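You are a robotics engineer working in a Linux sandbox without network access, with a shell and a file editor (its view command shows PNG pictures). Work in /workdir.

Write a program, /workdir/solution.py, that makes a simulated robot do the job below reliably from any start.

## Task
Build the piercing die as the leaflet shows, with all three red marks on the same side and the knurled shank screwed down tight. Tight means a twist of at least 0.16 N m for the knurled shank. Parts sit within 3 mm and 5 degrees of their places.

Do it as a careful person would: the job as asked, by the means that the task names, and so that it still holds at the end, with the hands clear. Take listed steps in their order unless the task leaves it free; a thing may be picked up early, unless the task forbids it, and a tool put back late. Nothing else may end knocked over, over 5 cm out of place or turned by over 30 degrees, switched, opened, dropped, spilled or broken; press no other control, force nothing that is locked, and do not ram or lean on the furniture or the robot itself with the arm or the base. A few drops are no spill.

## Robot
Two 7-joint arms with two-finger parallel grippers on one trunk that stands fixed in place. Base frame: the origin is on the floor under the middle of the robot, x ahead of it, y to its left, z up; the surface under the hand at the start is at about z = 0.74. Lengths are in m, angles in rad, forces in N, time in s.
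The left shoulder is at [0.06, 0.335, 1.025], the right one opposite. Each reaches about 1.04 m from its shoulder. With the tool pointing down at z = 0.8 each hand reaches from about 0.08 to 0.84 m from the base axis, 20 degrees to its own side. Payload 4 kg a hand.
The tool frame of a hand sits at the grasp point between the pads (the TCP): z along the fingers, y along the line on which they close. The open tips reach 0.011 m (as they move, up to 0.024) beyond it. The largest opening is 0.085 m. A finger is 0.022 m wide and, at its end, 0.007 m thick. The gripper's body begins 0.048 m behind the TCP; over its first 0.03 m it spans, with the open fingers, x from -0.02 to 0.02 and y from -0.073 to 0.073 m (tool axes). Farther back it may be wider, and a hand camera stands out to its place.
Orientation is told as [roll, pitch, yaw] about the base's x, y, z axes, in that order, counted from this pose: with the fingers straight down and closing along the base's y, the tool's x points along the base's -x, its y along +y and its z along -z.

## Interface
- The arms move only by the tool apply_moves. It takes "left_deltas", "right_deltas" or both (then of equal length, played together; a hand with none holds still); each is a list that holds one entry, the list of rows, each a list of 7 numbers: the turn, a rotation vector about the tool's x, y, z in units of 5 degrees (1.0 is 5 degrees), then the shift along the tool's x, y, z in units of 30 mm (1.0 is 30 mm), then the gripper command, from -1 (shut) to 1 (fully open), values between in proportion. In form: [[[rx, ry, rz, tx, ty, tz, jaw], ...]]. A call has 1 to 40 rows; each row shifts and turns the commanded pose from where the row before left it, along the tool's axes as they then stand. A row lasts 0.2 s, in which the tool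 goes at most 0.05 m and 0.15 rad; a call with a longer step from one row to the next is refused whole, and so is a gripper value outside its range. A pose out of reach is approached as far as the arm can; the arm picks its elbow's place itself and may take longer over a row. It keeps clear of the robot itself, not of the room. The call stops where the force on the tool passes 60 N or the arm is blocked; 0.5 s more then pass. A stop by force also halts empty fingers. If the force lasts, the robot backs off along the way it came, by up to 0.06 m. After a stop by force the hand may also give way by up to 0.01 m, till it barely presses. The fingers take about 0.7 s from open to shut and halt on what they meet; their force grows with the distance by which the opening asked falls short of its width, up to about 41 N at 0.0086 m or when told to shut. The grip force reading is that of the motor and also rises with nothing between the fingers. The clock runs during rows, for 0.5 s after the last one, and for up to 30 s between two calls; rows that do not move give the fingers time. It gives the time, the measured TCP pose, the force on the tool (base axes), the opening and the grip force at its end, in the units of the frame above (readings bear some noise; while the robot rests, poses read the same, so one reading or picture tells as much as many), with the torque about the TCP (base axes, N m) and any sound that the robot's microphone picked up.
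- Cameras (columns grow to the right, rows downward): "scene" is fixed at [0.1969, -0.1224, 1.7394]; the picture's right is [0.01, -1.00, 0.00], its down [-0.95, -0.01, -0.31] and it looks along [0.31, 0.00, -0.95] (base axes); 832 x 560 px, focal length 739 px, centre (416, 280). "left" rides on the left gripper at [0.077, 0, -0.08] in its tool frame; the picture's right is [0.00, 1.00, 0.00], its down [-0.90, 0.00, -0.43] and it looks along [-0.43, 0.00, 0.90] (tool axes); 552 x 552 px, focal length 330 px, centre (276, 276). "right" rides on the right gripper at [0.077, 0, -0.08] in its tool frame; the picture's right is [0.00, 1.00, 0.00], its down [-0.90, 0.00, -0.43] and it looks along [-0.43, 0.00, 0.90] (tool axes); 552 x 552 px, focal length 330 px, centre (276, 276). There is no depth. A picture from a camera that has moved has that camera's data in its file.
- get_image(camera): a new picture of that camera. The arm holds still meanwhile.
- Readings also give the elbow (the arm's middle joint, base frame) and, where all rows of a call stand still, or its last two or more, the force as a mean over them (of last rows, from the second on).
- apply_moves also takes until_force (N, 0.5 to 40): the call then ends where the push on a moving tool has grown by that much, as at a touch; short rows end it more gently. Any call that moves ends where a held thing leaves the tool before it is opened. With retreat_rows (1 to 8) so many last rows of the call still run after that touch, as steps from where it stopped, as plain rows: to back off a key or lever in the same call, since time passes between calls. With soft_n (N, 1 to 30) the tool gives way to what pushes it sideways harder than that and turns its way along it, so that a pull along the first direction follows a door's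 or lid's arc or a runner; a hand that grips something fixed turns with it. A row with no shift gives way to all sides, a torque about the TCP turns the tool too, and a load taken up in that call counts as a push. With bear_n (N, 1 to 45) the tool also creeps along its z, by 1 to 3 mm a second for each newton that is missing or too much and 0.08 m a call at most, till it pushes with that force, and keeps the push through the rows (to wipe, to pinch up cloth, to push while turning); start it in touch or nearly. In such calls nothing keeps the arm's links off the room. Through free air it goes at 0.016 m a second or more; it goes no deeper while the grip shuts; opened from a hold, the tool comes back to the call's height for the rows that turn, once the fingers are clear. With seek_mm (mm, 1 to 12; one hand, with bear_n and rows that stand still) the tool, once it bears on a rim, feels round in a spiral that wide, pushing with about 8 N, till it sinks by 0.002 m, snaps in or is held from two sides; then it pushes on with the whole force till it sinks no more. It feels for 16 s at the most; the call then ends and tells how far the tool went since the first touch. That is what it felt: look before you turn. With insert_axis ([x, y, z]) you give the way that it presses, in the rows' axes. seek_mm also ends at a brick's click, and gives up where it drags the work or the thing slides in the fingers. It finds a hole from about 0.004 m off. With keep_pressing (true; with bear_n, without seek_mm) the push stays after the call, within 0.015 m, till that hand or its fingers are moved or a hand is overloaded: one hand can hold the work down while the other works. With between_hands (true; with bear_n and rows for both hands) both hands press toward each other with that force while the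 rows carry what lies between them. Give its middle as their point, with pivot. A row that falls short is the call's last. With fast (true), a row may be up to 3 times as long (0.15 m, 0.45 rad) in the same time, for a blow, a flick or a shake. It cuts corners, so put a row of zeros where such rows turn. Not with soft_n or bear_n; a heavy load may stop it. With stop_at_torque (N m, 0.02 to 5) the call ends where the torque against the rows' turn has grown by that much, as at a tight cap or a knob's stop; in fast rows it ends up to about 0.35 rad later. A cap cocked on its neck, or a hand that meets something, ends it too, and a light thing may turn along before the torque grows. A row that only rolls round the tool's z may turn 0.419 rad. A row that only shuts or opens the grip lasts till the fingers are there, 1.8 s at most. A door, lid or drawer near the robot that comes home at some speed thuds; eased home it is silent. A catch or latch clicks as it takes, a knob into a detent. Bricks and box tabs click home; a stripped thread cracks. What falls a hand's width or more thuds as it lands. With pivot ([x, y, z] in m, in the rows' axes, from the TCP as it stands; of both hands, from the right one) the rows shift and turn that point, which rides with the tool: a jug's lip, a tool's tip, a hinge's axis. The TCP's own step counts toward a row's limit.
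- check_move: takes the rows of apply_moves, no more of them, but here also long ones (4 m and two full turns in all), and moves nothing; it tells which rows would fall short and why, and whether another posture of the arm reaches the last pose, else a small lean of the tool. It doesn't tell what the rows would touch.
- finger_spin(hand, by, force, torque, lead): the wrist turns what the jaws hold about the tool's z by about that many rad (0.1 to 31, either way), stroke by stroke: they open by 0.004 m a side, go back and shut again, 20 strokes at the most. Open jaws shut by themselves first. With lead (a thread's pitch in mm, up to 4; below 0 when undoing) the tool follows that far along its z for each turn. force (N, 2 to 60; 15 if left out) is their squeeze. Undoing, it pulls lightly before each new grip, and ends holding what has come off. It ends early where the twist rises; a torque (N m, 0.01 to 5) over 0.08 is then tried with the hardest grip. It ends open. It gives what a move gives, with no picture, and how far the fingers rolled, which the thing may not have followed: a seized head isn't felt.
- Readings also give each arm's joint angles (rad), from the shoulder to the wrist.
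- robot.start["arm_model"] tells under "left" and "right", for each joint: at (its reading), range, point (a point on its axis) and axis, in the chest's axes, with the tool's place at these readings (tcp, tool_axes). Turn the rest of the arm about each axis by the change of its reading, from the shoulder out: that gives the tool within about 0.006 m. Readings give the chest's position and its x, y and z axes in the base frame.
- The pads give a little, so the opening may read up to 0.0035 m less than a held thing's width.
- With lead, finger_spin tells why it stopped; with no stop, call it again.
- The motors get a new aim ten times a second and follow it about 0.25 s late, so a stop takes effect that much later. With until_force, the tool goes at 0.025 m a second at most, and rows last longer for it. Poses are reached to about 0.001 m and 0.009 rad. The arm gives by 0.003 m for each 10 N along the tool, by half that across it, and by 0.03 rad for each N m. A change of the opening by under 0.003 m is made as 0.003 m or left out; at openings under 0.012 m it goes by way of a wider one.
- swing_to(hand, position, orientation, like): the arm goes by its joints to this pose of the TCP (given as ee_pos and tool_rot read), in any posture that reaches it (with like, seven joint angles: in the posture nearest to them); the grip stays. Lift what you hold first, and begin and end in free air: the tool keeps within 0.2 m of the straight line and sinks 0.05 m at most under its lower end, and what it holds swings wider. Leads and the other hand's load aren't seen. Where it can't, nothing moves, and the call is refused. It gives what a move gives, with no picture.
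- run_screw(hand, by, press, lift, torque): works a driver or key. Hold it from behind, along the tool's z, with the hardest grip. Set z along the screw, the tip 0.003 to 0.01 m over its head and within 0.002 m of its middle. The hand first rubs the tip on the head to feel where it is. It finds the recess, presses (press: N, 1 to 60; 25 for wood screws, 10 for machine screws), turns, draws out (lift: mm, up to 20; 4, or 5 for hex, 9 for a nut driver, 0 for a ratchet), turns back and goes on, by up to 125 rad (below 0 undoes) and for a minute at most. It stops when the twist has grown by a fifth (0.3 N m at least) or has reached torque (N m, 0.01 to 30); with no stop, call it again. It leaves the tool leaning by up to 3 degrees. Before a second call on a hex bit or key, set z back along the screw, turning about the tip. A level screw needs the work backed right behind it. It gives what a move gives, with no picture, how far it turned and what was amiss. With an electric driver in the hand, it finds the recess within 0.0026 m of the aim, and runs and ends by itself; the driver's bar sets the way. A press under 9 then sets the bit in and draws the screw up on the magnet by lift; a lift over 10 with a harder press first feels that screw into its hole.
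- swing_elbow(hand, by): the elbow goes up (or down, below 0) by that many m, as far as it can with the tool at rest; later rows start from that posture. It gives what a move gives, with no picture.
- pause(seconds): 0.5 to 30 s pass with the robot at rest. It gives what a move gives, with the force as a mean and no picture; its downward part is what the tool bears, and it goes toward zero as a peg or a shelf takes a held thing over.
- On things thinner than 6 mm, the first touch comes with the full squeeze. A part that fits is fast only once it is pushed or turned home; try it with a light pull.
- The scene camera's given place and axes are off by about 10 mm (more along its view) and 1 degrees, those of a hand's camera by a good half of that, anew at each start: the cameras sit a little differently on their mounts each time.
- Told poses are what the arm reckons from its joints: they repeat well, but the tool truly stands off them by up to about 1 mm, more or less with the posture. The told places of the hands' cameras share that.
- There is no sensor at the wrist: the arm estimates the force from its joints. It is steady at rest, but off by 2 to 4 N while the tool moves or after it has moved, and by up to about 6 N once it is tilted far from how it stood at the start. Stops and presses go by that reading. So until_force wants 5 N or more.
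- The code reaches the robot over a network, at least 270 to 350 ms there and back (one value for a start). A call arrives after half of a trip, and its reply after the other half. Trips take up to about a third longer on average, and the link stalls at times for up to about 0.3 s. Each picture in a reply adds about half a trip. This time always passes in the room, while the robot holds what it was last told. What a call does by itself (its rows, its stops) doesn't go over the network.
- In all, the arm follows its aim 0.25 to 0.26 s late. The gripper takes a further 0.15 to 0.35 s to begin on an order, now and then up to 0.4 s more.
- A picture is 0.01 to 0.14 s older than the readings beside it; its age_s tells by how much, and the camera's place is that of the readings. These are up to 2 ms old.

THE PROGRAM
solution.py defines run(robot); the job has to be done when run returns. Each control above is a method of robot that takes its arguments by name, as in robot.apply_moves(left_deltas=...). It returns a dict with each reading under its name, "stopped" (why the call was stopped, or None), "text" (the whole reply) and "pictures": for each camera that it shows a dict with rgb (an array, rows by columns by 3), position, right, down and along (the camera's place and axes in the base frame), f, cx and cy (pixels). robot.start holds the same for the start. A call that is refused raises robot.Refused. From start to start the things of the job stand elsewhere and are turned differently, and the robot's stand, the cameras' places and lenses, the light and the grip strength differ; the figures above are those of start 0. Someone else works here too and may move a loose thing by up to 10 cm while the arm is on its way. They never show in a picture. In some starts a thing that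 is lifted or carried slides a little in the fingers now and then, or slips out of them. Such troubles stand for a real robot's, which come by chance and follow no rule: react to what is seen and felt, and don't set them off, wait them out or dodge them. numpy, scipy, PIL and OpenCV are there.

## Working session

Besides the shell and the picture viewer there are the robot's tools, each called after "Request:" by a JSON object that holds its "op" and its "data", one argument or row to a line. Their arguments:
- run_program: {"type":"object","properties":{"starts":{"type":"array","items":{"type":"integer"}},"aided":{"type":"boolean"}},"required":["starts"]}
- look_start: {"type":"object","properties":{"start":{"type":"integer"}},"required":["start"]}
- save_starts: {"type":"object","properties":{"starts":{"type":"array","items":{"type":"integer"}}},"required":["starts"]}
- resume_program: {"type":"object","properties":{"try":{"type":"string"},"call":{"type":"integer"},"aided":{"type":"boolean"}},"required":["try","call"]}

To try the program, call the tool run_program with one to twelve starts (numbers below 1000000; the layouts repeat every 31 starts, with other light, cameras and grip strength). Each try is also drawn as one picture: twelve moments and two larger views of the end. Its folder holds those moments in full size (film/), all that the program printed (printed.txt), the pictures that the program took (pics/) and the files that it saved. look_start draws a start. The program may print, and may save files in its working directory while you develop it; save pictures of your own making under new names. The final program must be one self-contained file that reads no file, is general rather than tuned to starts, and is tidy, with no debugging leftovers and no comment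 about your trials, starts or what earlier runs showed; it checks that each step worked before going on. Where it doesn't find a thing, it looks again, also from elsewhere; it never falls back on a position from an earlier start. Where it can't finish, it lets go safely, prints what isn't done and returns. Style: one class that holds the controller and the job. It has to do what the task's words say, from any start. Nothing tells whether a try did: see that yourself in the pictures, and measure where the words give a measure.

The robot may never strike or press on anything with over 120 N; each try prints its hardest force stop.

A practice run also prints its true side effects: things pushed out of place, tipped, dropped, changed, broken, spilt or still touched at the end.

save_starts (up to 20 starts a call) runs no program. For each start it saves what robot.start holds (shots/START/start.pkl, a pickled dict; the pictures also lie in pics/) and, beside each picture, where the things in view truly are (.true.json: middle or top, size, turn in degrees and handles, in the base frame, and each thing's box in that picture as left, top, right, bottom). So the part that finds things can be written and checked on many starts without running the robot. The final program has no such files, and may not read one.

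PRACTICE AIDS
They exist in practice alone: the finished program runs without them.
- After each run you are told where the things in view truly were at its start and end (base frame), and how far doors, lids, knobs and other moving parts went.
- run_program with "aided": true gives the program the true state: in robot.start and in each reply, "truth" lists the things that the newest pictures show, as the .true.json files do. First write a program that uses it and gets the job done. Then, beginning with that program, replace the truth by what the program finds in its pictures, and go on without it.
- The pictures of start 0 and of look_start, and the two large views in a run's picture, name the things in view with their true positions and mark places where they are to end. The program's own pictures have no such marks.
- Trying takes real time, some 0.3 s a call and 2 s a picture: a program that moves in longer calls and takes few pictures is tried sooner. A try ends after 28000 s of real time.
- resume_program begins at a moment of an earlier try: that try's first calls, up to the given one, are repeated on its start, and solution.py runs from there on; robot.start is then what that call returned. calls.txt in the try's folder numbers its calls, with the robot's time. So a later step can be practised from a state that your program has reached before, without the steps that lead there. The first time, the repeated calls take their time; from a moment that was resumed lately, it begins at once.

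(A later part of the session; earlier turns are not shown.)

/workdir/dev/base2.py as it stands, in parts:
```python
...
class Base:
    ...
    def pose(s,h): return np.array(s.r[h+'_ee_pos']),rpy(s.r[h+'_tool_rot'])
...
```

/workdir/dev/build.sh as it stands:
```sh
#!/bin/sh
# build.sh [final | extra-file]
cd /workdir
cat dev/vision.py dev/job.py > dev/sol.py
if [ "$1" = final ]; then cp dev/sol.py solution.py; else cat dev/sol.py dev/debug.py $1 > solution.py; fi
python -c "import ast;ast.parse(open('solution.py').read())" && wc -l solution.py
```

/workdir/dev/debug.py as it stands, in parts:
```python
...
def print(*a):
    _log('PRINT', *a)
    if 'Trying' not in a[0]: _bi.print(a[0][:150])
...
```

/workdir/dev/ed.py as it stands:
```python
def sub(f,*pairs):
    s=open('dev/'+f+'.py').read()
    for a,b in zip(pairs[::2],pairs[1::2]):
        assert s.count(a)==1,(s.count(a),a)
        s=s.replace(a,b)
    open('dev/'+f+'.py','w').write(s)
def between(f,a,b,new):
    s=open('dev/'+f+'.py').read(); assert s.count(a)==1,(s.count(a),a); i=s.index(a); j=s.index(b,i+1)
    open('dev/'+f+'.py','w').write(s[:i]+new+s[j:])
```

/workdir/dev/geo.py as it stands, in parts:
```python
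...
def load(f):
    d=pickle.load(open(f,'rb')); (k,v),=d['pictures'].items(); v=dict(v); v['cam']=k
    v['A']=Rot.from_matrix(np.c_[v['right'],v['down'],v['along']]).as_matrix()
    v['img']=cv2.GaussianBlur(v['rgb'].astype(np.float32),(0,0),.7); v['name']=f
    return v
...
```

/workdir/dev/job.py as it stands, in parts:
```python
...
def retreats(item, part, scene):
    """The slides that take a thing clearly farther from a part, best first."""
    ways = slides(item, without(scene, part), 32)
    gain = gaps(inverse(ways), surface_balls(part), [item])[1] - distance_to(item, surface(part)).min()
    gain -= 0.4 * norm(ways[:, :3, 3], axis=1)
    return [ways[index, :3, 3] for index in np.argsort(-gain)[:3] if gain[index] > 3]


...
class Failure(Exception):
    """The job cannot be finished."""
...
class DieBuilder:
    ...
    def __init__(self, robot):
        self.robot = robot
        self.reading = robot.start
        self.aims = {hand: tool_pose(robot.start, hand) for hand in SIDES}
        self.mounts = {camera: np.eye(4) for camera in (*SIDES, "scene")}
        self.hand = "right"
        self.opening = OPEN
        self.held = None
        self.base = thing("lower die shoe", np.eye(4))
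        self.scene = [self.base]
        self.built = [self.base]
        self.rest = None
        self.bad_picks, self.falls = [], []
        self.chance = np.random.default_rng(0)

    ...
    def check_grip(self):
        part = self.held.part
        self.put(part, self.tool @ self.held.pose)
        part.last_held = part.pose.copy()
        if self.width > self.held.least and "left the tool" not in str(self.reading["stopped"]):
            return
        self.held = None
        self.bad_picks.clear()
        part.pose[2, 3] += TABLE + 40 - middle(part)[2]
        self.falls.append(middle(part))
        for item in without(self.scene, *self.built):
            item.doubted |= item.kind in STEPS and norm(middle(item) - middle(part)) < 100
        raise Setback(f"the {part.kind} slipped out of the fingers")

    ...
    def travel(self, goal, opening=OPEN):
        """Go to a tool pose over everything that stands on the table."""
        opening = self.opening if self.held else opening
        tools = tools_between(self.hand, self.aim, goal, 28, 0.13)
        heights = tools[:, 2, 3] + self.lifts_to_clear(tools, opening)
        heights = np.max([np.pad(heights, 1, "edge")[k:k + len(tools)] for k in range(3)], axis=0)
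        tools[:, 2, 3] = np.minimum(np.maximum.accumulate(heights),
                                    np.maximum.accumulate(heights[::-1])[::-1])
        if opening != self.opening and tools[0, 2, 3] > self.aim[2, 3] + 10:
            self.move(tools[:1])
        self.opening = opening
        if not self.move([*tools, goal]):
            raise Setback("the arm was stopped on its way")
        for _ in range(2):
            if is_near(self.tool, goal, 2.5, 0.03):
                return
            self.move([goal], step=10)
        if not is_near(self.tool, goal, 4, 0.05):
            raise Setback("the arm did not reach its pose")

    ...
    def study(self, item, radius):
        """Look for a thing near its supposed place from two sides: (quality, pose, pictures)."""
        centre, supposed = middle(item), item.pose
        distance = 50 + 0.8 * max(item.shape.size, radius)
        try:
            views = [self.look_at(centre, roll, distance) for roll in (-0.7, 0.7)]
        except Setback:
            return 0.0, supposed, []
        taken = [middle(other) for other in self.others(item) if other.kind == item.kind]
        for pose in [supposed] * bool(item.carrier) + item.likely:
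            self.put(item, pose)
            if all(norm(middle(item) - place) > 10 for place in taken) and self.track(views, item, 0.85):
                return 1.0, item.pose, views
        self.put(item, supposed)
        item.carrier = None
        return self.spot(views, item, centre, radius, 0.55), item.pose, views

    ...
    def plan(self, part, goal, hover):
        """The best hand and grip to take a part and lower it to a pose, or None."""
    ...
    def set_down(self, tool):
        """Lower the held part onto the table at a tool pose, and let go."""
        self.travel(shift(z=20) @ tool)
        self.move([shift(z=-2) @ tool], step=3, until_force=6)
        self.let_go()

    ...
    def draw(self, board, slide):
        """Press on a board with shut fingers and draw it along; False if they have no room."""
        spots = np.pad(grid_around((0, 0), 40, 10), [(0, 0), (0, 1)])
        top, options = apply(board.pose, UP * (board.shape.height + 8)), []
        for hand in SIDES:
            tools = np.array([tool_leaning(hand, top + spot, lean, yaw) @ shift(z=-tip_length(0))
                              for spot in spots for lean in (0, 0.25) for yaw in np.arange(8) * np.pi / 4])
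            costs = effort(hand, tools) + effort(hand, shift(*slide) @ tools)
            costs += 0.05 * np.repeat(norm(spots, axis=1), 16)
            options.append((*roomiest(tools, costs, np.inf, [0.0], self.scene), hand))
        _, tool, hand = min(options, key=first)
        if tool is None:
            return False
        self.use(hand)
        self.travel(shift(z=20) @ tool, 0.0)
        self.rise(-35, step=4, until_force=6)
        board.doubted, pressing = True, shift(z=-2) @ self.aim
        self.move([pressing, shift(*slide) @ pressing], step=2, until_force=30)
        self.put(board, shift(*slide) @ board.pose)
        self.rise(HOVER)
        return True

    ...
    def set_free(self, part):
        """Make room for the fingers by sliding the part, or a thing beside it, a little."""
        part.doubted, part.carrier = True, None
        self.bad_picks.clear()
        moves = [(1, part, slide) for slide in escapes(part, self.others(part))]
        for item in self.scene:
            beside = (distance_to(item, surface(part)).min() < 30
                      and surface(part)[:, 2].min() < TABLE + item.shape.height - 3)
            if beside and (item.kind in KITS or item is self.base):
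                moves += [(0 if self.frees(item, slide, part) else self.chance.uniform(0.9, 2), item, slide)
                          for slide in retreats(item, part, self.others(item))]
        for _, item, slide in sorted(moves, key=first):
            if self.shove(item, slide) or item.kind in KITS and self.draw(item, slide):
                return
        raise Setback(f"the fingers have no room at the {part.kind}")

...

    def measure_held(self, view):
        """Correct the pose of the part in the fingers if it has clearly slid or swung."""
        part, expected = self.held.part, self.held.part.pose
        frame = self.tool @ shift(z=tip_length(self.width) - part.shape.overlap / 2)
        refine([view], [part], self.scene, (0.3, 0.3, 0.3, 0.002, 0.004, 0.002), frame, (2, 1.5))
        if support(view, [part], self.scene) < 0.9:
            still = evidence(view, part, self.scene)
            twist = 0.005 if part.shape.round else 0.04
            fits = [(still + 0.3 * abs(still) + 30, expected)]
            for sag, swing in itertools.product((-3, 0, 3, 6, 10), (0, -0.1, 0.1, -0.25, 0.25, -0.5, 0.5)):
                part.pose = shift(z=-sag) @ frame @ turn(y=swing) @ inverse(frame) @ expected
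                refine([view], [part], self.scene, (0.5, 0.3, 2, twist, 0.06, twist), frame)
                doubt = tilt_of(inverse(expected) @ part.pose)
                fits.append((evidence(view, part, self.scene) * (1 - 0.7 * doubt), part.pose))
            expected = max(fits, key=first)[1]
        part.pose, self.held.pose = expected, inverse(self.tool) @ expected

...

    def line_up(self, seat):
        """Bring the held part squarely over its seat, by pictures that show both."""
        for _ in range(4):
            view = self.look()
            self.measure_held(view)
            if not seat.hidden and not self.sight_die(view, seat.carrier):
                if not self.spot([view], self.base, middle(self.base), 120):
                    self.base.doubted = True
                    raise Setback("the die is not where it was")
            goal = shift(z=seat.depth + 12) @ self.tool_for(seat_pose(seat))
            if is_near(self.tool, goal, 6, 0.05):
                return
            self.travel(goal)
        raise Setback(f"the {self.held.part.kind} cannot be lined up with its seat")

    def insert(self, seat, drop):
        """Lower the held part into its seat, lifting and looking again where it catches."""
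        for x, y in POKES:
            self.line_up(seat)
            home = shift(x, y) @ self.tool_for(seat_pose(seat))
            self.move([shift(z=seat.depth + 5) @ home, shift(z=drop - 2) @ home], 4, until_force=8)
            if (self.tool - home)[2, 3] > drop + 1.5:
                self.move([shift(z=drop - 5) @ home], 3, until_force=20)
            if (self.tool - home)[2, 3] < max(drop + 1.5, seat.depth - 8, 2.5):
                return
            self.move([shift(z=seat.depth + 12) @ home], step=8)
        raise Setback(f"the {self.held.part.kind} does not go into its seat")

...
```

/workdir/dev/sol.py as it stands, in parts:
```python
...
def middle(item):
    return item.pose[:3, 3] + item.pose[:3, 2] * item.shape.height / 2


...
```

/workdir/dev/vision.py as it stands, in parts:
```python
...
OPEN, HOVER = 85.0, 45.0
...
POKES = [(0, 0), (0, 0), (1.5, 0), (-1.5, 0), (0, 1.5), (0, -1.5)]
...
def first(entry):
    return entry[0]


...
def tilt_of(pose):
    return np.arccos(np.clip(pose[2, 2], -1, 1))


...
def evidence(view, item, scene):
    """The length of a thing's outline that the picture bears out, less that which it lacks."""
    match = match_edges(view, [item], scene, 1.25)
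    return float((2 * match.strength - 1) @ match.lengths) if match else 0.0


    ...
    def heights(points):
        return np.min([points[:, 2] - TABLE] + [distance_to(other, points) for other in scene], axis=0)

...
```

```bash
cd /workdir && sed -n 781,1200p dev/job.py
```

```text
                return
            self.move([shift(z=seat.depth + 12) @ home], step=8)
        raise Setback(f"the {self.held.part.kind} does not go into its seat")

    def draw_closer(self):
        """Slide the lower shoe by the seated block if the arm could not screw in the shank there."""
        ways = slides(self.base, without(self.obstacles(), self.base), 35)
        spin = ways @ tool_at(*apply(self.base.pose, UP * 165), 0, 0, 0)
        stretch = np.min([posture_of(hand, spin).stretch for hand in SIDES], axis=0)
        way = ways[np.argmin(np.maximum(stretch, 698) + 0.3 * norm(ways[:, :2, 3], axis=1))]
        if way[:2, 3].any():
            before = self.tool
            self.move([way @ shift(z=1) @ self.aim], step=3, until_force=30)
            self.put(self.base, shift(*(self.tool - before)[:2, 3]) @ self.base.pose)

    def standing_proud(self, view, part, seat, heights):
        """How far the part stands above its seat, or None if it is not in it."""
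        fits, supposed = [], part.pose
        play = 0.3 if part.shape.round else 1.5
        for height in heights:
            part.pose = seat_pose(seat) @ shift(z=height)
            quality = refine([view], [part], self.scene, (play, play, 0.7, 0, 0, 0.02 * play),
                             reaches=(6, 4, 2.5, 1.5)[part.shape.round:])
            if quality > 0.75 and norm((part.pose - seat_pose(seat))[:2, 3]) < 1.5 + play:
                fits.append((quality + 0.06 * (height == 0), part.pose))
                if quality > 0.9 and height == 0:
                    break
        part.pose = max(fits, key=first)[1] if fits else supposed
        return (part.pose - seat_pose(seat))[2, 3] if fits else None

    def press(self, part):
        """Push a part that stands proud down with the finger tips."""
        opening = 23.0 if STEPS[part.kind].on == "guide pillar" else 0.0
        top = middle(part) + UP * (part.shape.height / 2 + tip_length(opening))
        arm = posture_of(self.hand, self.tool)
        self.travel(tool_at(*top + 8 * UP, 0, 0, arm.bearing + arm.roll + np.pi), opening)
        self.rise(-STEPS[part.kind].depth - 15, step=3, until_force=25)
        self.rise(HOVER)

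    def settle(self, part, seat):
        """See that a part is home and the right way round, pressing it down if need be."""
        for _ in range(4):
            view = self.look()
            self.sight_die(view, seat.carrier)
            proud = self.standing_proud(view, part, seat, range(0, seat.depth + 1, 2))
            if proud is None:
                self.look_at(middle(part), self.chance.uniform(-1.5, 1.5), 90, hand=self.hand)
            elif proud > 1.8:
                self.press(part)
            else:
                part.pose = shift(z=-proud) @ part.pose
                if part.shape.mark:
                    part.pose = turned_to_mark([view], part, part.pose, self.others(part))
                return is_in(part, seat)
        return False

    def pass_holes(self, goal, seat):
        """Carry a small part round the open pillar holes, out of which no finger could get it."""
        tools = tools_between(self.hand, self.aim, goal, 5, 0.05)
        path = (inverse(self.base.pose) @ tools @ self.held.pose)[:, :2, 3]
        for hole in PILLAR_PLACES:
            nearest = norm(path - hole, axis=1).argmin()
            if norm(path[nearest] - hole) < 30:
                aside = np.copysign(36, path[nearest, 0] + seat.at[0, 3]) - path[nearest, 0]
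                via = shift(*aside * self.base.pose[:3, 0]) @ tools[nearest]
                self.travel(shift(z=self.lifts_to_clear(via[None], self.width)[0]) @ via)

    def bring(self, part, seat):
        """Try once to get a part into a seat; False if it only came a step nearer."""
        if is_in(part, seat) and self.settle(part, seat):
            return True
        if len(self.bad_picks) > 3 and not is_in(part, seat):
            self.set_free(part)
            return False
        for drop in seat.drops:
            hover = seat.depth + 12 - drop
            if plan := self.plan(part, shift(z=drop) @ seat_pose(seat), hover):
                break
        else:
            self.turn_over(part)
            return False
        place = inverse(seat_pose(seat)) @ plan.place
        if seat.hidden or not looks_down(plan.place, plan.place[:3, 3]):
            view = self.look_at(apply(seat_pose(seat), UP * seat.depth), 0, 70, hand=plan.hand)
            if not self.sight_die(view, seat.carrier):
                self.base.doubted = True
                raise Setback("the die is not where it was")
        self.take(part, plan)
        if part.kind == "die insert":
            self.pass_holes(shift(z=hover) @ plan.place, seat)
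        self.travel(shift(z=hover) @ seat_pose(seat) @ place)
        self.insert(seat, drop)
        if part.kind == "die block":
            self.draw_closer()
        self.let_go()
        if not self.settle(part, seat):
            raise Setback(f"the {part.kind} is not in its seat")
        return True

    def tighten(self, shank, seat):
        """Screw the shank down until it is seen to be home and the twist has risen to the torque."""
        def grip(above=0.0):
            height = shank.shape.height - shank.shape.overlap + tip_length(28) + above
            return tool_at(*apply(shank.pose, UP * height), 0, 0, np.pi)

        self.use(min(SIDES, key=lambda hand: posture_of(hand, grip()).stretch))
        tight = False
        for _ in range(6):
            self.travel(grip(30), 45)
            view = self.look()
            self.sight_die(view, seat.carrier)
            proud = self.standing_proud(view, shank, seat, range(-THREAD_LENGTH, 1, 2))
            if proud is None:
                raise Setback("the knurled shank is not in its thread")
            if tight and proud < -THREAD_LENGTH / 2:
                return
            if not self.move([grip()], step=5, until_force=10):
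                raise Setback("the fingers met something at the knurled shank")
            self.reading = self.robot.finger_spin(hand=self.hand, by=31, force=15, torque=TORQUE,
                                                  lead=THREAD_PITCH)
            tight = "torque asked for" in str(self.reading["stopped"])
            self.aims[self.hand] = self.tool
            self.rise(30)
            wound = SIDES[self.hand] * self.reading[self.hand + "_joint angles"][6]
            self.move([self.aim @ turn(z=-wound * share) for share in (0.5, 1)])
        raise Failure("the knurled shank does not come tight")

    def install(self, part, seats):
        """Get a part into the nearest of the free seats, starting over where that fails."""
        self.bad_picks.clear()
        part.likely = [seat_pose(seat) for seat in seats]
        part.likely += [item.home for item in self.built if item.kind == part.kind]
        for _ in range(ATTEMPTS):
            try:
                if self.held:
                    self.lay_aside()
                self.clear_doubts()
                seat = min(seats, key=lambda seat: norm((seat_pose(seat) - part.pose)[:2, 3]))
                if self.bring(part, seat):
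                    if part.kind == "knurled shank":
                        self.tighten(part, seat)
                    part.carrier, part.doubted = seat.carrier, False
                    self.built.append(part)
                    return seat
            except Setback as setback:
                print(f"Trying again: {setback}.")
        raise Failure(f"the {part.kind} could not be fitted")

    def put_back(self, item):
        """Return a thing that a falling part may have knocked out of its place."""
        home = item.home
        for _ in range(5):
            with suppress(Setback):
                if self.held:
                    self.lay_aside()
                self.locate(item)
                if abs(wrapped(yaw_of(item.pose) - yaw_of(home))) > np.pi / 2:
                    home = home @ turn(z=np.pi)
                if is_near(item.pose, home, 35, 0.35):
                    return
                goal = shift(*15 * unit(EASY_PLACE - home[:3, 3])) @ home
                if plan := self.plan(item, goal, 20):
                    self.take(item, plan)
                    self.set_down(plan.place)
        raise Failure(f"the {item.kind} could not be put back")

    def build(self):
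        self.unfold()
        self.take_stock()
        for kind, step in STEPS.items():
            seats = [Record(carrier=carrier, at=shift(x, y, step.foot),
                            hidden=kind == "upper die shoe", **vars(step))
                     for carrier in self.built if carrier.kind == step.on for x, y in step.places]
            for part in [item for item in self.scene if item.kind == kind]:
                seats = without(seats, self.install(part, seats))
        if self.rest and any(norm(fall - self.rest.home[:3, 3]) < 200 for fall in self.falls):
            self.put_back(self.rest)

    def run(self):
        try:
            self.build()
            print("The die is built and the shank is tight.")
        except (Failure, self.robot.Refused) as failure:
            left = [item.kind for item in without(self.scene, *self.built) if item.kind in STEPS]
            left = left if len(self.built) > 1 else STEPS
            print(f"Giving up: {failure}. Not fitted: {', '.join(left) or 'nothing'}.")
        with suppress(Failure, self.robot.Refused):
            if self.held:
                self.lay_aside()
            self.park()


def run(robot):
    DieBuilder(robot).run()
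```

```bash
cd /workdir && cat dev/debug.py; echo ------; cat dev/x2.py dev/x3.py dev/x4.py; echo -----; cat dev/ev.sh dev/lg.sh; echo ----; cat dev/t17.py dev/t18.py; cat dev/raw.py
```

```text
# ======================= DEV ONLY =======================
import pickle as _pk, time as _tm, copy as _cp, traceback as _tb, builtins as _bi
_LOG = []
_DROPS = {}
def _main(j): j.run()
def _log(*a):
    _LOG.append(' '.join(str(x) for x in a))
    with open('log.txt', 'a') as f: f.write(_LOG[-1] + '\n')
def print(*a):
    _log('PRINT', *a)
    if 'Trying' not in a[0]: _bi.print(a[0][:150])
def _ps(it):
    return '%s t%.1f y%.1f' % (np.round(middle(it), 1), np.degrees(tilt_of(it.pose)), np.degrees(yaw_of(it.pose)))
class _Robot:
    def __init__(s, r): s.r = r; s.start = r.start; s.Refused = r.Refused; s.n = 0; s.trace = []; s.truth = []; s.job = None; s.busy = False; s.rng = np.random.default_rng(sum(int(p["rgb"].sum()) for p in r.start["pictures"].values())); s.keep('start', {}, r.start)
    def keep(s, name, kw, r):
        q = dict(r); q['pictures'] = {k: {a: b for a, b in p.items() if a != 'rgb'} for k, p in r.get('pictures', {}).items()}
        st = None
        if name == 'get_image':
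            st = _cp.deepcopy({k: v for k, v in vars(s.job).items() if k != 'robot'})
        s.trace.append((name, kw, q, st))
    def __getattr__(s, name):
        def call(**kw):
            j = s.job
            if _DROPS and name == 'apply_moves' and j.held and len(kw) == 1 and not s.busy and j.held.part.kind in _DROPS:
                (key, (rows,)), = kw.items(); p = j.held.part
                if len(rows) > 7 and getattr(p, 'dropped', 0) < _DROPS[p.kind]:
                    p.dropped = getattr(p, 'dropped', 0) + 1; k = int(s.rng.integers(1, len(rows))); s.busy = True
                    _log('DROP', p.kind, k, len(rows)); jaw = 2 * min(j.width + 14, OPEN) / OPEN - 1
                    call(**{key: [rows[:max(k - 2, 0)] + [r[:6] + [jaw] for r in rows[max(k - 2, 0):k + 1]][:3] + [[0.] * 6 + [jaw]] * min(3, 39 - k)]})
                    r = dict(call(**{key: [[[0.] * 6 + [-1.]]]})); r['stopped'] = 'dropped'; s.busy = False
                    return r
            try: r = getattr(s.r, name)(**kw)
            except s.Refused as e:
                _log('   REFUSED', name, e); s.trace.append((name, kw, str(e), None)); raise
            s.n += 1; s.keep(name, kw, r)
            if name == 'get_image':
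                s.truth = r.get('truth') or []; _log('   pic', s.n, kw['camera'], 'trace', len(s.trace) - 1)
            elif name == 'check_move':
                if 'short' in r['text']: _log('   check', r['text'][:200])
            elif r['stopped'] or name != 'apply_moves' or 'until_force' in kw or 'sound' in r['text']:
                h = s.job.hand
                ex = [l[:160] for l in r['text'].split('\n') if not l.startswith(('left', 'right', 'chest', 't:'))]
                _log('   #%d t%.0f' % (s.n, r['t']), name, {k: v for k, v in kw.items() if 'delta' not in k}, h, r[h + '_ee_pos'], 'F', r[h + '_wrist_force'], 'w', r[h + '_width'], ex or '')
            return r
        return call
def _near(job, it):
    T = [t for t in job.robot.truth if t['name'] == it.kind]
    if not T: return ''
    t = min(T, key=lambda t: norm(np.multiply(t['centre'], 1e3) - middle(it)))
    return 'ERR %s t%s y%s' % (np.round(middle(it) - np.multiply(t['centre'], 1e3), 1), t['tilt'], t['yaw'] + 90)
_Q = []
_refine, _search, _fit_mount = refine, search, fit_mount
def refine(*a, **k):
    q = _refine(*a, **k); _Q.append(round(float(q), 2)); return q
def search(*a, **k):
    n = len(_Q); r = _search(*a, **k); del _Q[n:]; _Q.append(round(float(r[0][0]), 2) if r else 0); return r
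def fit_mount(*a, **k):
    r = _fit_mount(*a, **k); _log('  mount', np.round(r.mount[:3, 3], 1), np.round(rotation_of(r.mount) * 1e3, 1), np.round(r.pose[:3, 3], 1), '%.4f misfit %.2f' % (yaw_of(r.pose), r.misfit)); return r
def _wrap(name, fmt):
    f = getattr(DieBuilder, name, None)
    if f is None: return
    def g(s, *a, **k):
        n = len(_Q); t = _tm.process_time(); old = s.held and s.held.pose
        r = f(s, *a, **k)
        q = _Q[n:]
        _log(' ', name, fmt(s, a, r, old), 'q', q if len(q) < 4 else [q[0], 'max', max(q), len(q)], '%.1fs' % (_tm.process_time() - t)); return r
    setattr(DieBuilder, name, g)
def _d(p): return '%s %s' % (np.round(p[:3, 3], 1), np.round(np.degrees(rotation_of(p)), 1))
_wrap('spot', lambda s, a, r, o: '%s %s %s %s' % (a[1].kind, r, _ps(a[1]), _near(s, a[1])))
_wrap('track', lambda s, a, r, o: '%s %s %s %s' % (a[1].kind, r, _ps(a[1]), _near(s, a[1])))
_wrap('measure_held', lambda s, a, r, o: '%s foot moved %s turned %s %s' % (r, np.round((s.held.pose - o)[:3, 3], 1), np.round(np.degrees(rotation_of(s.held.pose @ inverse(o))), 1), _near(s, s.held.part)))
_wrap('standing_proud', lambda s, a, r, o: '%s %s off %s %s' % (a[1].kind, r if r is None else round(r, 1), _d(inverse(a[2].carrier.pose @ a[2].at) @ a[1].pose), _near(s, a[1])))
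def _pl(s, a, r, o):
    if not r: return '%s None' % a[0].kind
    f = lambda t: 'lean %.0f roll %.1f str %.0f bend %.1f' % (lambda p: (np.degrees(p.lean), p.roll, p.stretch, p.bend))(posture_of(r.hand, t))
    return '== %s t%.0f %s cost %.2f grip %.2f w%.0f/%.0f | %s | %s' % (a[0].kind, s.reading['t'], r.hand, r.cost, r.grip.cost, r.grip.width, r.grip.opening, f(r.pick), f(r.place))
_wrap('plan', _pl)
_shove = DieBuilder.shove
def _sh(s, p, w):
    a = _ps(p); r = _shove(s, p, w)
    if r: _log('SHOVE', p.kind, a, np.round(w))
    return r
DieBuilder.shove = _sh
def run(robot):
    r = _Robot(robot); r.job = DieBuilder(r)
    try: _main(r.job)
    except Exception:
        _log(_tb.format_exc()); _bi.print(_tb.format_exc()[-200:])
    _log('END t', r.job.reading['t'], 'cpu %.0f' % _tm.process_time())
    _pk.dump(r.trace, open('trace.pkl', 'wb'))
------
_DROPS = {k: 1 for k in list(STEPS)[4:]}
_DROPS = {k: 1 for k in list(STEPS)[:4]}
_DROPS = {k: 1 for k in STEPS}
-----
#!/bin/sh
for d in runs/$1*; do echo "== $d"; grep -E '^(DROP|SHOVE|PRINT|END|Traceback)' $d/log.txt | sed 's/PRINT Trying again: the //; s/ out of the fingers//; s/ die shoe//; s/guide //; s/piercing //; s/knurled //; s/die //; s/  */ /g' | cut -c1-70 | awk '/^DROP/{d=$0; next} {if(d){print d; d=""} else print}' | uniq -c | sed 's/^ *1 //; s/^ *//' | tr '\n' '|' | cut -c1-${W:-900}; echo; done; date
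#!/bin/sh
# lg.sh run : compact log
sed 's/\["stopped.* in row \([0-9]*\) (.* hand): the force on the tool changed.*/S\1/; s/apply_moves//; s/{.until_force.: \([0-9]*\)}/uf\1/; s/ [0-9.]*s$//; s/  */ /g; s/\[ /[/g; s/ die shoe//; s/guide //; s/piercing //; s/knurled //; s/ die / /' runs/$1/log.txt | awk '/^ pic/{p="@"$5; next} {print NR, p, $0; p=""}' | cut -c1-${W:-170}
----
from tv import *
out=[]
for run in sorted(os.path.basename(r) for a in sys.argv[2:] for r in glob.glob(f'runs/{a}*')):
    T=trace(run)
    for i in pics(run):
        if not T[i][3]['held']: continue
        j,v=at(run,i); p=j.held.part; e=p.pose.copy()
        C=[t for t in v.truth or [] if t['name']==p.kind]
        if not C: continue
        t=min(C,key=lambda t:norm(np.multiply(t['centre'],1e3)-middle(p)))
        frame=j.tool@shift(z=tip_length(j.width)-p.shape.overlap/2)
        def rec(): return dict(s=support(v,[p],j.scene),ev=evidence(v,p,j.scene),pose=p.pose,err=middle(p)-np.multiply(t['centre'],1e3),tilt=np.degrees(np.arccos(min(1,abs(p.pose[2,2])))),d=tilt_of(inverse(e)@p.pose),m=norm((inverse(frame)@p.pose@inverse(e)@frame)[:3,3]))
        r0=rec(); refine([v],[p],j.scene,(0.3,0.3,0.3,0.002,0.004,0.002),frame,(2,1.5)); F=[r0,rec()]
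        tw=0.005 if p.shape.round else 0.04
        for sag,swing in itertools.product((-3,0,3,6,10),(0,-0.1,0.1,-0.25,0.25,-0.5,0.5)):
            p.pose=shift(z=-sag)@frame@turn(y=swing)@inverse(frame)@e
            refine([v],[p],j.scene,(0.5,0.3,2,tw,0.06,tw),frame); F.append(rec())
        out.append(dict(run=run,i=i,kind=p.kind,F=F,tt=min(t['tilt'],180-t['tilt']),pitch=np.degrees(np.arccos(abs(j.held.pose[2,2]))),lean=np.degrees(posture_of(j.hand,j.tool).lean)))
pickle.dump(out,open(sys.argv[1],'wb'))
from tv import *
O=sum((pickle.load(open(f,'rb')) for f in glob.glob('/tmp/h?.pkl')),[]); print(len(O))
f=lambda r:'s%.2f ev%.0f e%s t%.0f d%.0f m%.0f'%(r['s'],r['ev'],np.int32(np.rint(r['err'])).tolist(),r['tilt'],np.degrees(r['d']),r['m'])
for o in O:
    r0,r1,*F=o['F']; b=max(F,key=lambda r:r['ev']*(1-.7*r['d'])); took=r1['s']<.9 and b['ev']*(1-.7*b['d'])>r1['ev']+.3*abs(r1['ev'])+30
    if abs(r0['tilt']-o['tt'])>2.5 or norm(r0['err'])>3.2 or took or (b['ev']*(1-.7*b['d'])>r1['ev']*1.1+15 and (b['d']>.04 or b['m']>3)):
        print(o['run'].replace('start',''),o['i'],o['kind'].split()[-1],'p%.0f'%o['pitch'],'T%d'%o['tt'],'|',f(r1).replace(', ',',')[:-6],'|',f(b).replace(', ',','),'TOOK'*bool(took))
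from tv import *
# raw.py run idx... (negative idx = from end)
run=sys.argv[1].replace('_','_start'); ims=[]; P=pics(run)
for a in sys.argv[2:]:
    if '_' in a: run=a.replace('_','_start'); P=pics(run); continue
    i=P[int(a)] if int(a)<0 else min(P,key=lambda k:abs(k-int(a))); j,v=at(run,i); im=cv2.resize(v.rgb[...,::-1].copy(),(420,420),interpolation=cv2.INTER_AREA)
    cv2.putText(im,f'{run} {i}',(4,14),0,.45,(0,255,255),1); ims.append(im)
mont(ims,min(4,len(ims)))
```

```bash
cd /workdir && ls; ls runs 2>/dev/null | tail -30; nproc; free -g; df -h . | tail -1
```

```text
dev
pics
runs
shots
solution.py
start0
009_start25
009_start6
010_start0
010_start10
010_start2
010_start3
010_start4
010_start5
010_start7
010_start9
011_start7
012_start7
013_start11
013_start12
013_start14
013_start18
013_start24
013_start27
014_start13
014_start15
014_start16
014_start19
014_start20
014_start21
015_start13
015_start16
015_start19
015_start21
015_start22
015_start26
2
               total        used        free      shared  buff/cache   available
Mem:               3           0           3           0           0           3
Swap:              0           0           0
/dev/vda        252G  3.7G   78G   5% /
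```

```bash
cd /workdir && ls -la /tmp/h?.pkl; cat > dev/t19.py <<'E'
from tv import *
O=sum((pickle.load(open(f,'rb')) for f in glob.glob('/tmp/h?.pkl')),[]); print(len(O))
# only pictures whose expected pose had not been spoilt by an earlier false fit
def bad(o,r): return abs(r['tilt']-o['tt'])>3 or norm(r['err'][:2])>2.8 or abs(r['err'][2])>3
seen=set(); P=[]
for o in O:
    k=(o['run'],o['kind']); 
    if P and P[-1][0]==k and o['i']-P[-1][1]<8: P.append((k,o['i'],None)); continue
    P.append((k,o['i'],o))
F1=[p[2] for p in P if p[2]]; print(len(F1),'first looks; bad as expected:',sum(bad(o,o['F'][1]) for o in F1))
for k,m,c in itertools.product((0.7,1.5,2.5,4,8),(0.3,0.5),(30,50)):
    n=fixed=spoilt=0
    for o in F1:
        r0,r1,*F=o['F']; b=max(F,key=lambda r:r['ev']*(1-k*r['d']) if r['ev']>0 else -1e9)
        r=b if r1['s']<.9 and b['ev']*(1-k*b['d'])>r1['ev']+m*abs(r1['ev'])+c else r1
        n+=bad(o,r); fixed+=bad(o,r1) and not bad(o,r); spoilt+=bad(o,r) and not bad(o,r1)
    print(k,m,c,'bad',n,'fixed',fixed,'spoilt',spoilt)
f=lambda r:'s%.2f ev%.0f e%s t%.0f d%.0f'%(r['s'],r['ev'],np.int32(np.rint(r['err'])).tolist(),r['tilt'],np.degrees(r['d']))
k=2.5
for o in F1:
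    r0,r1,*F=o['F']; b=max(F,key=lambda r:r['ev']*(1-k*r['d']) if r['ev']>0 else -1e9); took=r1['s']<.9 and b['ev']*(1-k*b['d'])>r1['ev']+.3*abs(r1['ev'])+30
    if bad(o,r1) or took: print(o['run'].replace('start',''),o['i'],o['kind'].split()[-1],'p%.0f'%o['pitch'],'T%d'%o['tt'],'|',f(r1).replace(', ',','),'|',f(b).replace(', ',','),'TOOK'*bool(took))
E
PYTHONPATH=dev python dev/t19.py
```

```text
-rw-r--r-- 1 agent agent 2807001 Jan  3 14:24 /tmp/h1.pkl
-rw-r--r-- 1 agent agent 2005125 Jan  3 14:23 /tmp/h2.pklTraceback (most recent call last):
  File "/workdir/dev/t19.py", line 1, in <module>
    from tv import *
  File "/workdir/dev/tv.py", line 2, in <module>
    from sol import *
  File "/workdir/dev/sol.py", line 16, in <module>
    import cv2
ModuleNotFoundError: No module named 'cv2'
```

```bash
cd /workdir && python dev/t19.py
```

```text
420
379 first looks; bad as expected: 6
0.7 0.3 30 bad 8 fixed 3 spoilt 5
0.7 0.3 50 bad 9 fixed 2 spoilt 5
0.7 0.5 30 bad 9 fixed 2 spoilt 5
0.7 0.5 50 bad 9 fixed 2 spoilt 5
1.5 0.3 30 bad 5 fixed 3 spoilt 2
1.5 0.3 50 bad 6 fixed 2 spoilt 2
1.5 0.5 30 bad 6 fixed 2 spoilt 2
1.5 0.5 50 bad 6 fixed 2 spoilt 2
2.5 0.3 30 bad 6 fixed 2 spoilt 2
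2.5 0.3 50 bad 5 fixed 2 spoilt 1
2.5 0.5 30 bad 6 fixed 2 spoilt 2
2.5 0.5 50 bad 5 fixed 2 spoilt 1
4 0.3 30 bad 5 fixed 2 spoilt 1
4 0.3 50 bad 5 fixed 2 spoilt 1
4 0.5 30 bad 5 fixed 2 spoilt 1
4 0.5 50 bad 5 fixed 2 spoilt 1
8 0.3 30 bad 5 fixed 2 spoilt 1
8 0.3 50 bad 5 fixed 2 spoilt 1
8 0.5 30 bad 5 fixed 2 spoilt 1
8 0.5 50 bad 5 fixed 2 spoilt 1
014_13 100 pillar p5 T0 | s0.70 ev83 e[-1,1,-1] t0 d0 | s0.79 ev147 e[-1,1,0] t0 d0 TOOK
014_13 137 spring p10 T0 | s0.87 ev249 e[-1,1,0] t0 d0 | s0.99 ev499 e[-1,1,1] t1 d0 TOOK
014_16 99 pillar p0 T1 | s0.74 ev114 e[0,0,-1] t0 d0 | s0.86 ev184 e[0,0,0] t0 d0 TOOK
014_16 123 spring p0 T1 | s0.65 ev100 e[0,1,-1] t0 d0 | s0.97 ev419 e[0,1,1] t0 d0 TOOK
014_16 192 bush p0 T5 | s0.76 ev209 e[0,2,-1] t0 d0 | s0.85 ev323 e[0,2,0] t2 d2 
014_20 565 shank p50 T0 | s0.68 ev78 e[0,1,1] t0 d0 | s0.85 ev204 e[1,1,0] t1 d1 TOOK
014_21 60 insert p0 T0 | s0.30 ev-77 e[0,0,0] t0 d0 | s0.84 ev86 e[0,0,2] t1 d2 TOOK
014_21 73 insert p0 T0 | s0.84 ev67 e[0,0,0] t0 d0 | s0.93 ev120 e[0,0,1] t0 d0 TOOK
014_21 86 insert p0 T0 | s0.31 ev-71 e[0,1,0] t0 d0 | s0.95 ev116 e[0,1,1] t0 d0 TOOK
014_21 167 shoe p15 T1 | s0.77 ev472 e[0,0,0] t0 d0 | s0.99 ev982 e[0,1,-1] t1 d1 TOOK
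015_13 413 punch p40 T2 | s0.53 ev-36 e[0,1,1] t0 d0 | s0.67 ev70 e[0,0,0] t2 d2 TOOK
015_16 79 insert p0 T0 | s0.79 ev43 e[-1,0,0] t0 d0 | s0.91 ev107 e[-1,0,1] t0 d0 TOOK
015_16 105 pillar p0 T0 | s0.72 ev114 e[0,0,-1] t0 d0 | s0.88 ev202 e[0,0,0] t1 d1 TOOK
015_16 249 bush p0 T0 | s0.55 ev-55 e[1,-1,0] t0 d0 | s0.94 ev387 e[0,0,0] t0 d1 TOOK
015_21 92 insert p0 T0 | s0.40 ev-43 e[0,1,0] t0 d0 | s0.91 ev100 e[1,1,2] t1 d1 TOOK
015_21 298 punch p0 T0 | s0.36 ev-81 e[0,0,0] t0 d0 | s0.90 ev169 e[1,0,1] t0 d0 TOOK
015_21 366 shank p20 T1 | s0.76 ev149 e[0,-1,2] t0 d0 | s0.95 ev314 e[0,-1,-1] t0 d0 TOOK
015_22 231 bush p40 T1 | s0.69 ev137 e[0,1,-2] t0 d0 | s1.00 ev402 e[-1,0,2] t0 d1 TOOK
015_22 264 bush p0 T1 | s0.22 ev-274 e[0,1,4] t0 d0 | s0.97 ev390 e[0,1,0] t1 d1 TOOK
015_22 408 punch p30 T1 | s0.64 ev57 e[0,0,0] t1 d0 | s0.85 ev156 e[0,-1,-1] t0 d1 TOOK
015_22 511 shank p50 T1 | s0.48 ev-44 e[0,0,1] t1 d0 | s0.83 ev151 e[0,0,0] t1 d1 TOOK
015_26 322 punch p60 T1 | s0.45 ev-31 e[0,1,1] t0 d0 | s0.79 ev153 e[0,0,0] t1 d1 TOOK
015_26 425 punch p30 T3 | s1.00 ev91 e[-1,3,-1] t0 d0 | s1.00 ev103 e[-1,3,1] t1 d0 
015_26 495 punch p50 T5 | s0.45 ev-31 e[-3,2,3] t0 d0 | s0.73 ev49 e[-1,5,-2] t3 d3 TOOK
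009_0 105 insert p0 T0 | s0.32 ev-59 e[1,0,0] t0 d0 | s0.77 ev77 e[1,0,1] t0 d0 TOOK
009_23 123 pillar p40 T3 | s0.58 ev9 e[-1,2,-2] t0 d0 | s0.90 ev125 e[-3,6,-6] t4 d4 TOOK
009_25 48 block p0 T0 | s0.08 ev-438 e[0,0,4] t0 d0 | s0.94 ev452 e[0,0,0] t1 d1 TOOK
009_6 209 punch p10 T1 | s0.58 ev-6 e[-1,0,0] t0 d0 | s0.79 ev92 e[-1,0,-1] t0 d0 TOOK
010_10 214 spring p50 T0 | s0.67 ev53 e[0,0,0] t0 d0 | s0.77 ev150 e[0,0,5] t5 d5 TOOK
010_9 455 punch p40 T0 | s1.00 ev100 e[-1,0,-3] t0 d0 | s1.00 ev108 e[-2,0,-9] t2 d2 
013_12 158 shoe p10 T0 | s0.83 ev600 e[0,0,0] t0 d0 | s0.99 ev1012 e[0,1,-1] t0 d0 TOOK
013_14 237 shank p50 T1 | s0.47 ev-34 e[-1,0,2] t0 d0 | s0.81 ev201 e[-1,-1,1] t1 d1 TOOK
```

```bash
cd /workdir && cp dev/job.py dev/job_v4.py && cp dev/vision.py dev/vision_v4.py && cat > dev/e.py <<'E'
from ed import *
sub('job',
'''        opening = self.opening if self.held else opening
''','''        opening = self.opening if self.held else min(opening, OPEN)
''',
'''    gain -= 0.4 * norm(ways[:, :3, 3], axis=1)
''','''    x, y, _ = abs(ways[:, :3, 3] @ item.pose[:3, :3]).T
    gain = np.where(np.minimum(x, y) < 0.36 * np.maximum(x, y), gain - 0.4 * np.hypot(x, y), 0)
''',
'''    """The slides that take a thing clearly farther from a part, best first."""''',
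'''    """The slides square to its sides that take a thing clearly farther from a part, best first."""''',
'''        for pose in [supposed] * bool(item.carrier) + item.likely:''',
'''        for pose in [supposed] * bool(item.carrier or item is self.base) + item.likely:''',
'''                              for spot in spots for lean in (0, 0.25) for yaw in np.arange(8) * np.pi / 4])''',
'''                              for spot in spots for lean in (0, 0.25, 0.5)
                              for yaw in np.arange(8) * np.pi / 4])''',
'''np.repeat(norm(spots, axis=1), 16)''','''np.repeat(norm(spots, axis=1), 24)''',
'''    def measure_held(self, view):
        """Correct the pose of the part in the fingers if it has clearly slid or swung."""''',
'''    def measure_held(self, view, knocked):
        """Correct the pose of the part in the fingers; it seldom swings far unless knocked."""''',
'''                doubt = tilt_of(inverse(expected) @ part.pose)
                fits.append((evidence(view, part, self.scene) * (1 - 0.7 * doubt), part.pose))''',
'''                doubt = tilt_of(inverse(expected) @ part.pose) * (2 if knocked else 8)
                fits.append((max(evidence(view, part, self.scene), 0) / (1 + doubt), part.pose))''',
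'''            fits = [(still + 0.3 * abs(still) + 30, expected)]''','''            fits = [(1.3 * max(still, 0) + 30, expected)]''',
'''    def line_up(self, seat):''','''    def line_up(self, seat, knocked):''',
'''            self.measure_held(view)''','''            self.measure_held(view, knocked)''',
'''        for x, y in POKES:
            self.line_up(seat)''','''        for count, (x, y) in enumerate(POKES):
            self.line_up(seat, knocked=count > 0)''',
'''                fits.append((quality + 0.06 * (height == 0), part.pose))
                if quality > 0.9 and height == 0:
                    break''','''                fits.append((quality + 0.06 * (height == heights[0]), part.pose))
                if quality > 0.9 and height == heights[0] == 0:
                    break''',
'''                    self.set_down(plan.place)
        raise Failure(f"the {item.kind} could not be put back")''','''                    self.set_down(plan.place)
                else:
                    self.draw(item, (goal - item.pose)[:3, 3] * (1, 1, 0))
        raise Failure(f"the {item.kind} could not be put back")''',
)
E
python dev/e.py && sh dev/build.sh; grep -h "standing_proud.*shank" runs/01[345]*/log.txt | cut -c1-200 | sed 's/standing_proud knurled shank//' | tail -50
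```

```text
1787 solution.py
   -5.0 off [-0.2  0.3 -5. ] [-0. -0.  0.] ERR [-0.2 -1.7  0.8] t0 y202.0 q [0.97, 'max', 0.97, 4] 0.1s
   0.5 off [-0.3 -0.1  0.5] [ 0. -0.  0.] ERR [ 0.7 -0.4  0.3] t0 y42.0 q [0.87, 0.86] 0.1s
   0.7 off [-0.2  0.1  0.7] [ 0. -0.  0.] ERR [ 0.6 -0.5  0.5] t0 y42.0 q [0.59, 'max', 0.9, 4] 0.1s
   -1.8 off [ 0.2 -0.1 -1.8] [-0.  0.  0.] ERR [ 0.5 -0.3  1. ] t0 y252.0 q [0.92, 'max', 0.92, 4] 0.1s
   -5.5 off [-0.2  0.  -5.5] [ 0. -0.  0.] ERR [-0.  -0.8  0.3] t0 y28.0 q [0.96, 'max', 0.96, 4] 0.1s
   0.4 off [-0.4  0.3  0.4] [-0. -0.  0.] ERR [ 0.5 -1.3  0.2] t0 y204.0 q [0.91] 0.0s
   0.8 off [-0.3  0.4  0.8] [-0. -0.  0.] ERR [ 0.5 -1.1  0.6] t0 y204.0 q [0.6, 'max', 0.94, 4] 0.1s
   -1.4 off [ 0.1  0.3 -1.4] [-0.  0. -0.] ERR [ 0.9 -1.2  1.4] t0 y43.0 q [0.88, 'max', 0.95, 4] 0.1s
   -4.7 off [-0.1  0.3 -4.7] [-0.  0. -0.] ERR [ 0.  -1.7  1.1] t0 y205.0 q [0.94, 'max', 0.94, 4] 0.1s
   0.6 off [-0.3  0.1  0.6] [-0. -0. -0.] ERR [-0.4  0.2  0.4] t0 y162.0 q [0.89, 0.89] 0.0s
   0.8 off [-0.3  0.   0.8] [-0. -0. -0.] ERR [-0.4  0.1  0.6] t0 y162.0 q [0.54, 'max', 0.89, 4] 0.1s
   -1.5 off [ 0.1  0.  -1.5] [ 0.  0. -0.] ERR [-0.3  1.1  1.3] t0 y3.0 q [0.92, 'max', 0.94, 4] 0.1s
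   -5.4 off [-0.3  0.  -5.4] [-0. -0. -0.] ERR [-0.2  0.7  0.4] t0 y146.0 q [0.96, 'max', 0.96, 4] 0.1s
   0.7 off [-0.2 -0.1  0.7] [ 0. -0. -0.] ERR [-0.   0.2  0.5] t0 y183.0 q [0.96] 0.0s
   0.9 off [-0.2  0.1  0.9] [-0. -0.  0.] ERR [ 0.  -0.   0.7] t0 y183.0 q [0.52, 'max', 0.93, 4] 0.1s
   -1.4 off [ 0.2  0.  -1.4] [-0.  0.  0.] ERR [0.1 0.2 1.4] t0 y53.0 q [0.83, 'max', 0.95, 4] 0.1s
   -5.4 off [-0.2  0.  -5.4] [-0. -0. -0.] ERR [-0.1 -0.5  0.4] t0 y146.0 q [0.95, 'max', 0.95, 4] 0.1s
   0.7 off [0.3 0.2 0.7] [0. 0. 0.] ERR [ 0.8 -0.9  0.5] t0 y-27.0 q [0.81, 0.8] 0.0s
   0.5 off [-0.2  0.2  0.5] [-0. -0. -0.] ERR [ 0.5 -0.7  0.3] t0 y-27.0 q [0.56, 'max', 0.91, 4] 0.1s
   -1.4 off [ 0.3  0.2 -1.4] [-0.  0. -0.] ERR [ 0.9 -0.5  1.4] t0 y233.0 q [0.91, 'max', 0.92, 4] 0.1s
   -5.5 off [-0.2  0.3 -5.5] [-0. -0.  0.] ERR [-0.1 -0.7  0.3] t0 y-27.0 q [0.93, 'max', 0.93, 4] 0.1s
   0.6 off [-0.3 -0.1  0.6] [-0. -0.  0.] ERR [-0.1 -0.   0.4] t0 y24.0 q [0.94] 0.0s
   1.0 off [-0.2  0.1  1. ] [-0. -0.  0.] ERR [-0.2  0.   0.8] t0 y24.0 q [0.51, 'max', 0.96, 4] 0.1s
   -1.5 off [ 0.1  0.1 -1.5] [ 0.  0. -0.] ERR [ 0.3 -0.2  1.3] t0 y244.0 q [0.92, 'max', 0.96, 4] 0.1s
   -3.7 off [ 0.2  0.1 -3.7] [-0.  0. -0.] ERR [ 0.2 -0.8  2.1] t0 y24.0 q [0.95, 'max', 0.95, 4] 0.1s
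   0.2 off [-0.1  0.2  0.2] [ 0.  0. -0.] ERR [-0.2 -0.  -0. ] t0 y263.0 q [0.93] 0.0s
   0.7 off [-0.2  0.1  0.7] [0. 0. 0.] ERR [-0.2  0.4  0.5] t0 y263.0 q [0.59, 'max', 0.94, 4] 0.1s
   -1.4 off [ 0.2  0.2 -1.4] [-0.  0.  0.] ERR [0.4 0.4 1.4] t0 y153.0 q [0.93, 'max', 0.97, 4] 0.1s
   -3.7 off [ 0.3  0.1 -3.7] [0. 0. 0.] ERR [ 0.9 -0.3  2.1] t0 y263.0 q [0.93, 'max', 0.95, 4] 0.1s
   0.5 off [-0.2 -0.   0.5] [0. 0. 0.] ERR [-0.3 -0.   0.3] t0 y53.0 q [0.95] 0.0s
   0.8 off [-0.2 -0.   0.8] [ 0. -0.  0.] ERR [0.1 0.6 0.6] t0 y53.0 q [0.61, 'max', 0.94, 4] 0.1s
   -1.7 off [ 0.2 -0.1 -1.7] [0. 0. 0.] ERR [0.3 0.7 2.1] t0 y194.0 q [0.95, 'max', 0.96, 4] 0.1s
   -4.7 off [ 0.1 -0.  -4.7] [-0.  0.  0.] ERR [-0.2  0.5  1.1] t0 y25.0 q [0.93, 'max', 0.93, 4] 0.1s
   0.8 off [-0.1  0.2  0.8] [-0. -0.  0.] ERR [0.3 0.3 0.6] t0 y253.0 q [0.94] 0.0s
   0.9 off [-0.3  0.4  0.9] [-0. -0.  0.] ERR [0.1 0.2 0.7] t0 y253.0 q [0.57, 'max', 0.94, 4] 0.1s
   -1.6 off [ 0.3  0.2 -1.6] [-0.  0. -0.] ERR [ 0.6 -0.   2.2] t0 y23.0 q [0.92, 'max', 0.93, 4] 0.1s
   -3.6 off [ 0.3  0.2 -3.6] [-0.  0. -0.] ERR [0.2 0.  2.2] t0 y256.0 q [0.94, 'max', 0.94, 4] 0.1s
   0.4 off [ 0.  -0.1  0.4] [ 0. -0. -0.] ERR [-0.3  0.   0.2] t0 y61.0 q [0.97] 0.0s
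   0.8 off [-0.2 -0.   0.8] [ 0. -0. -0.] ERR [0.1 0.2 0.6] t0 y61.0 q [0.54, 'max', 0.94, 4] 0.1s
   -1.5 off [ 0.1  0.1 -1.5] [-0.  0.  0.] ERR [0.2 0.1 1.3] t0 y-90.0 q [0.9, 'max', 0.94, 4] 0.1s
   -5.3 off [-0.2 -0.  -5.3] [-0. -0.  0.] ERR [ 0.2 -0.4  0.5] t0 y28.0 q [0.96, 'max', 0.96, 4] 0.1s
   1.9 off [-0.2 -0.1  1.9] [ 0. -0. -0.] ERR [0.  1.  1.2] t0 y138.0 q [0.84, 0.84] 0.0s
   0.3 off [-0.2  0.1  0.3] [ 0. -0. -0.] ERR [-0.7  0.  -0.4] t0 y138.0 q [0.9, 0.89] 0.0s
   0.6 off [-0.2  0.5  0.6] [-0.  0.  0.] ERR [-1.6 -0.3 -0.1] t0 y138.0 q [0.57, 'max', 0.89, 4] 0.1s
   -3.1 off [-0.3  0.7 -3.1] [ 0. -0. -0.] ERR [-1.5 -0.6 -0.9] t0 y-21.0 q [0.91, 'max', 0.94, 4] 0.1s
   -4.5 off [ 0.   0.6 -4.5] [-0.  0.  0.] ERR [-0.6 -0.8  0.7] t0 y140.0 q [0.92, 'max', 0.94, 4] 0.1s
   0.2 off [-0.3  0.2  0.2] [-0. -0. -0.] ERR [-2.2  1.2  0. ] t0 y65.0 q [0.89, 0.88] 0.0s
   0.6 off [-0.2  0.2  0.6] [-0. -0. -0.] ERR [-1.7  1.6  0.4] t0 y65.0 q [0.56, 'max', 0.92, 4] 0.1s
   -1.4 off [ 0.2  0.1 -1.4] [-0.  0. -0.] ERR [-0.5  1.5  1.4] t0 y-85.0 q [0.91, 'max', 0.95, 4] 0.1s
   -4.8 off [ 0.   0.2 -4.8] [-0.  0. -0.] ERR [-1.1  1.1  1. ] t0 y25.0 q [0.94, 'max', 0.95, 4] 0.1s
```

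```bash
cd /workdir && cat > dev/e.py <<'E'
from ed import *
sub('job',
'''                fits.append((quality + 0.06 * (height == heights[0]), part.pose))
                if quality > 0.9 and height == heights[0] == 0:
                    break''','''                as_expected = height == heights[0] == 0
                fits.append((quality + 0.06 * as_expected, part.pose))
                if quality > 0.9 and as_expected:
                    break''',
'''        if self.rest and any(norm(fall - self.rest.home[:3, 3]) < 200 for fall in self.falls):
''','''        if self.rest and any(norm(place - self.rest.home[:3, 3]) < 200 for place in self.mishaps):
''',
'''        self.bad_picks, self.falls = [], []''','''        self.bad_picks, self.mishaps = [], []''',
'''        self.falls.append(middle(part))''','''        self.mishaps.append(middle(part))''',
'''        part.doubted, part.carrier = True, None
        self.bad_picks.clear()
''','''        part.doubted, part.carrier = True, None
        self.bad_picks.clear()
        self.mishaps.append(middle(part))
''',
)
E
python dev/e.py && sh dev/build.sh
```

```text
1789 solution.py
```

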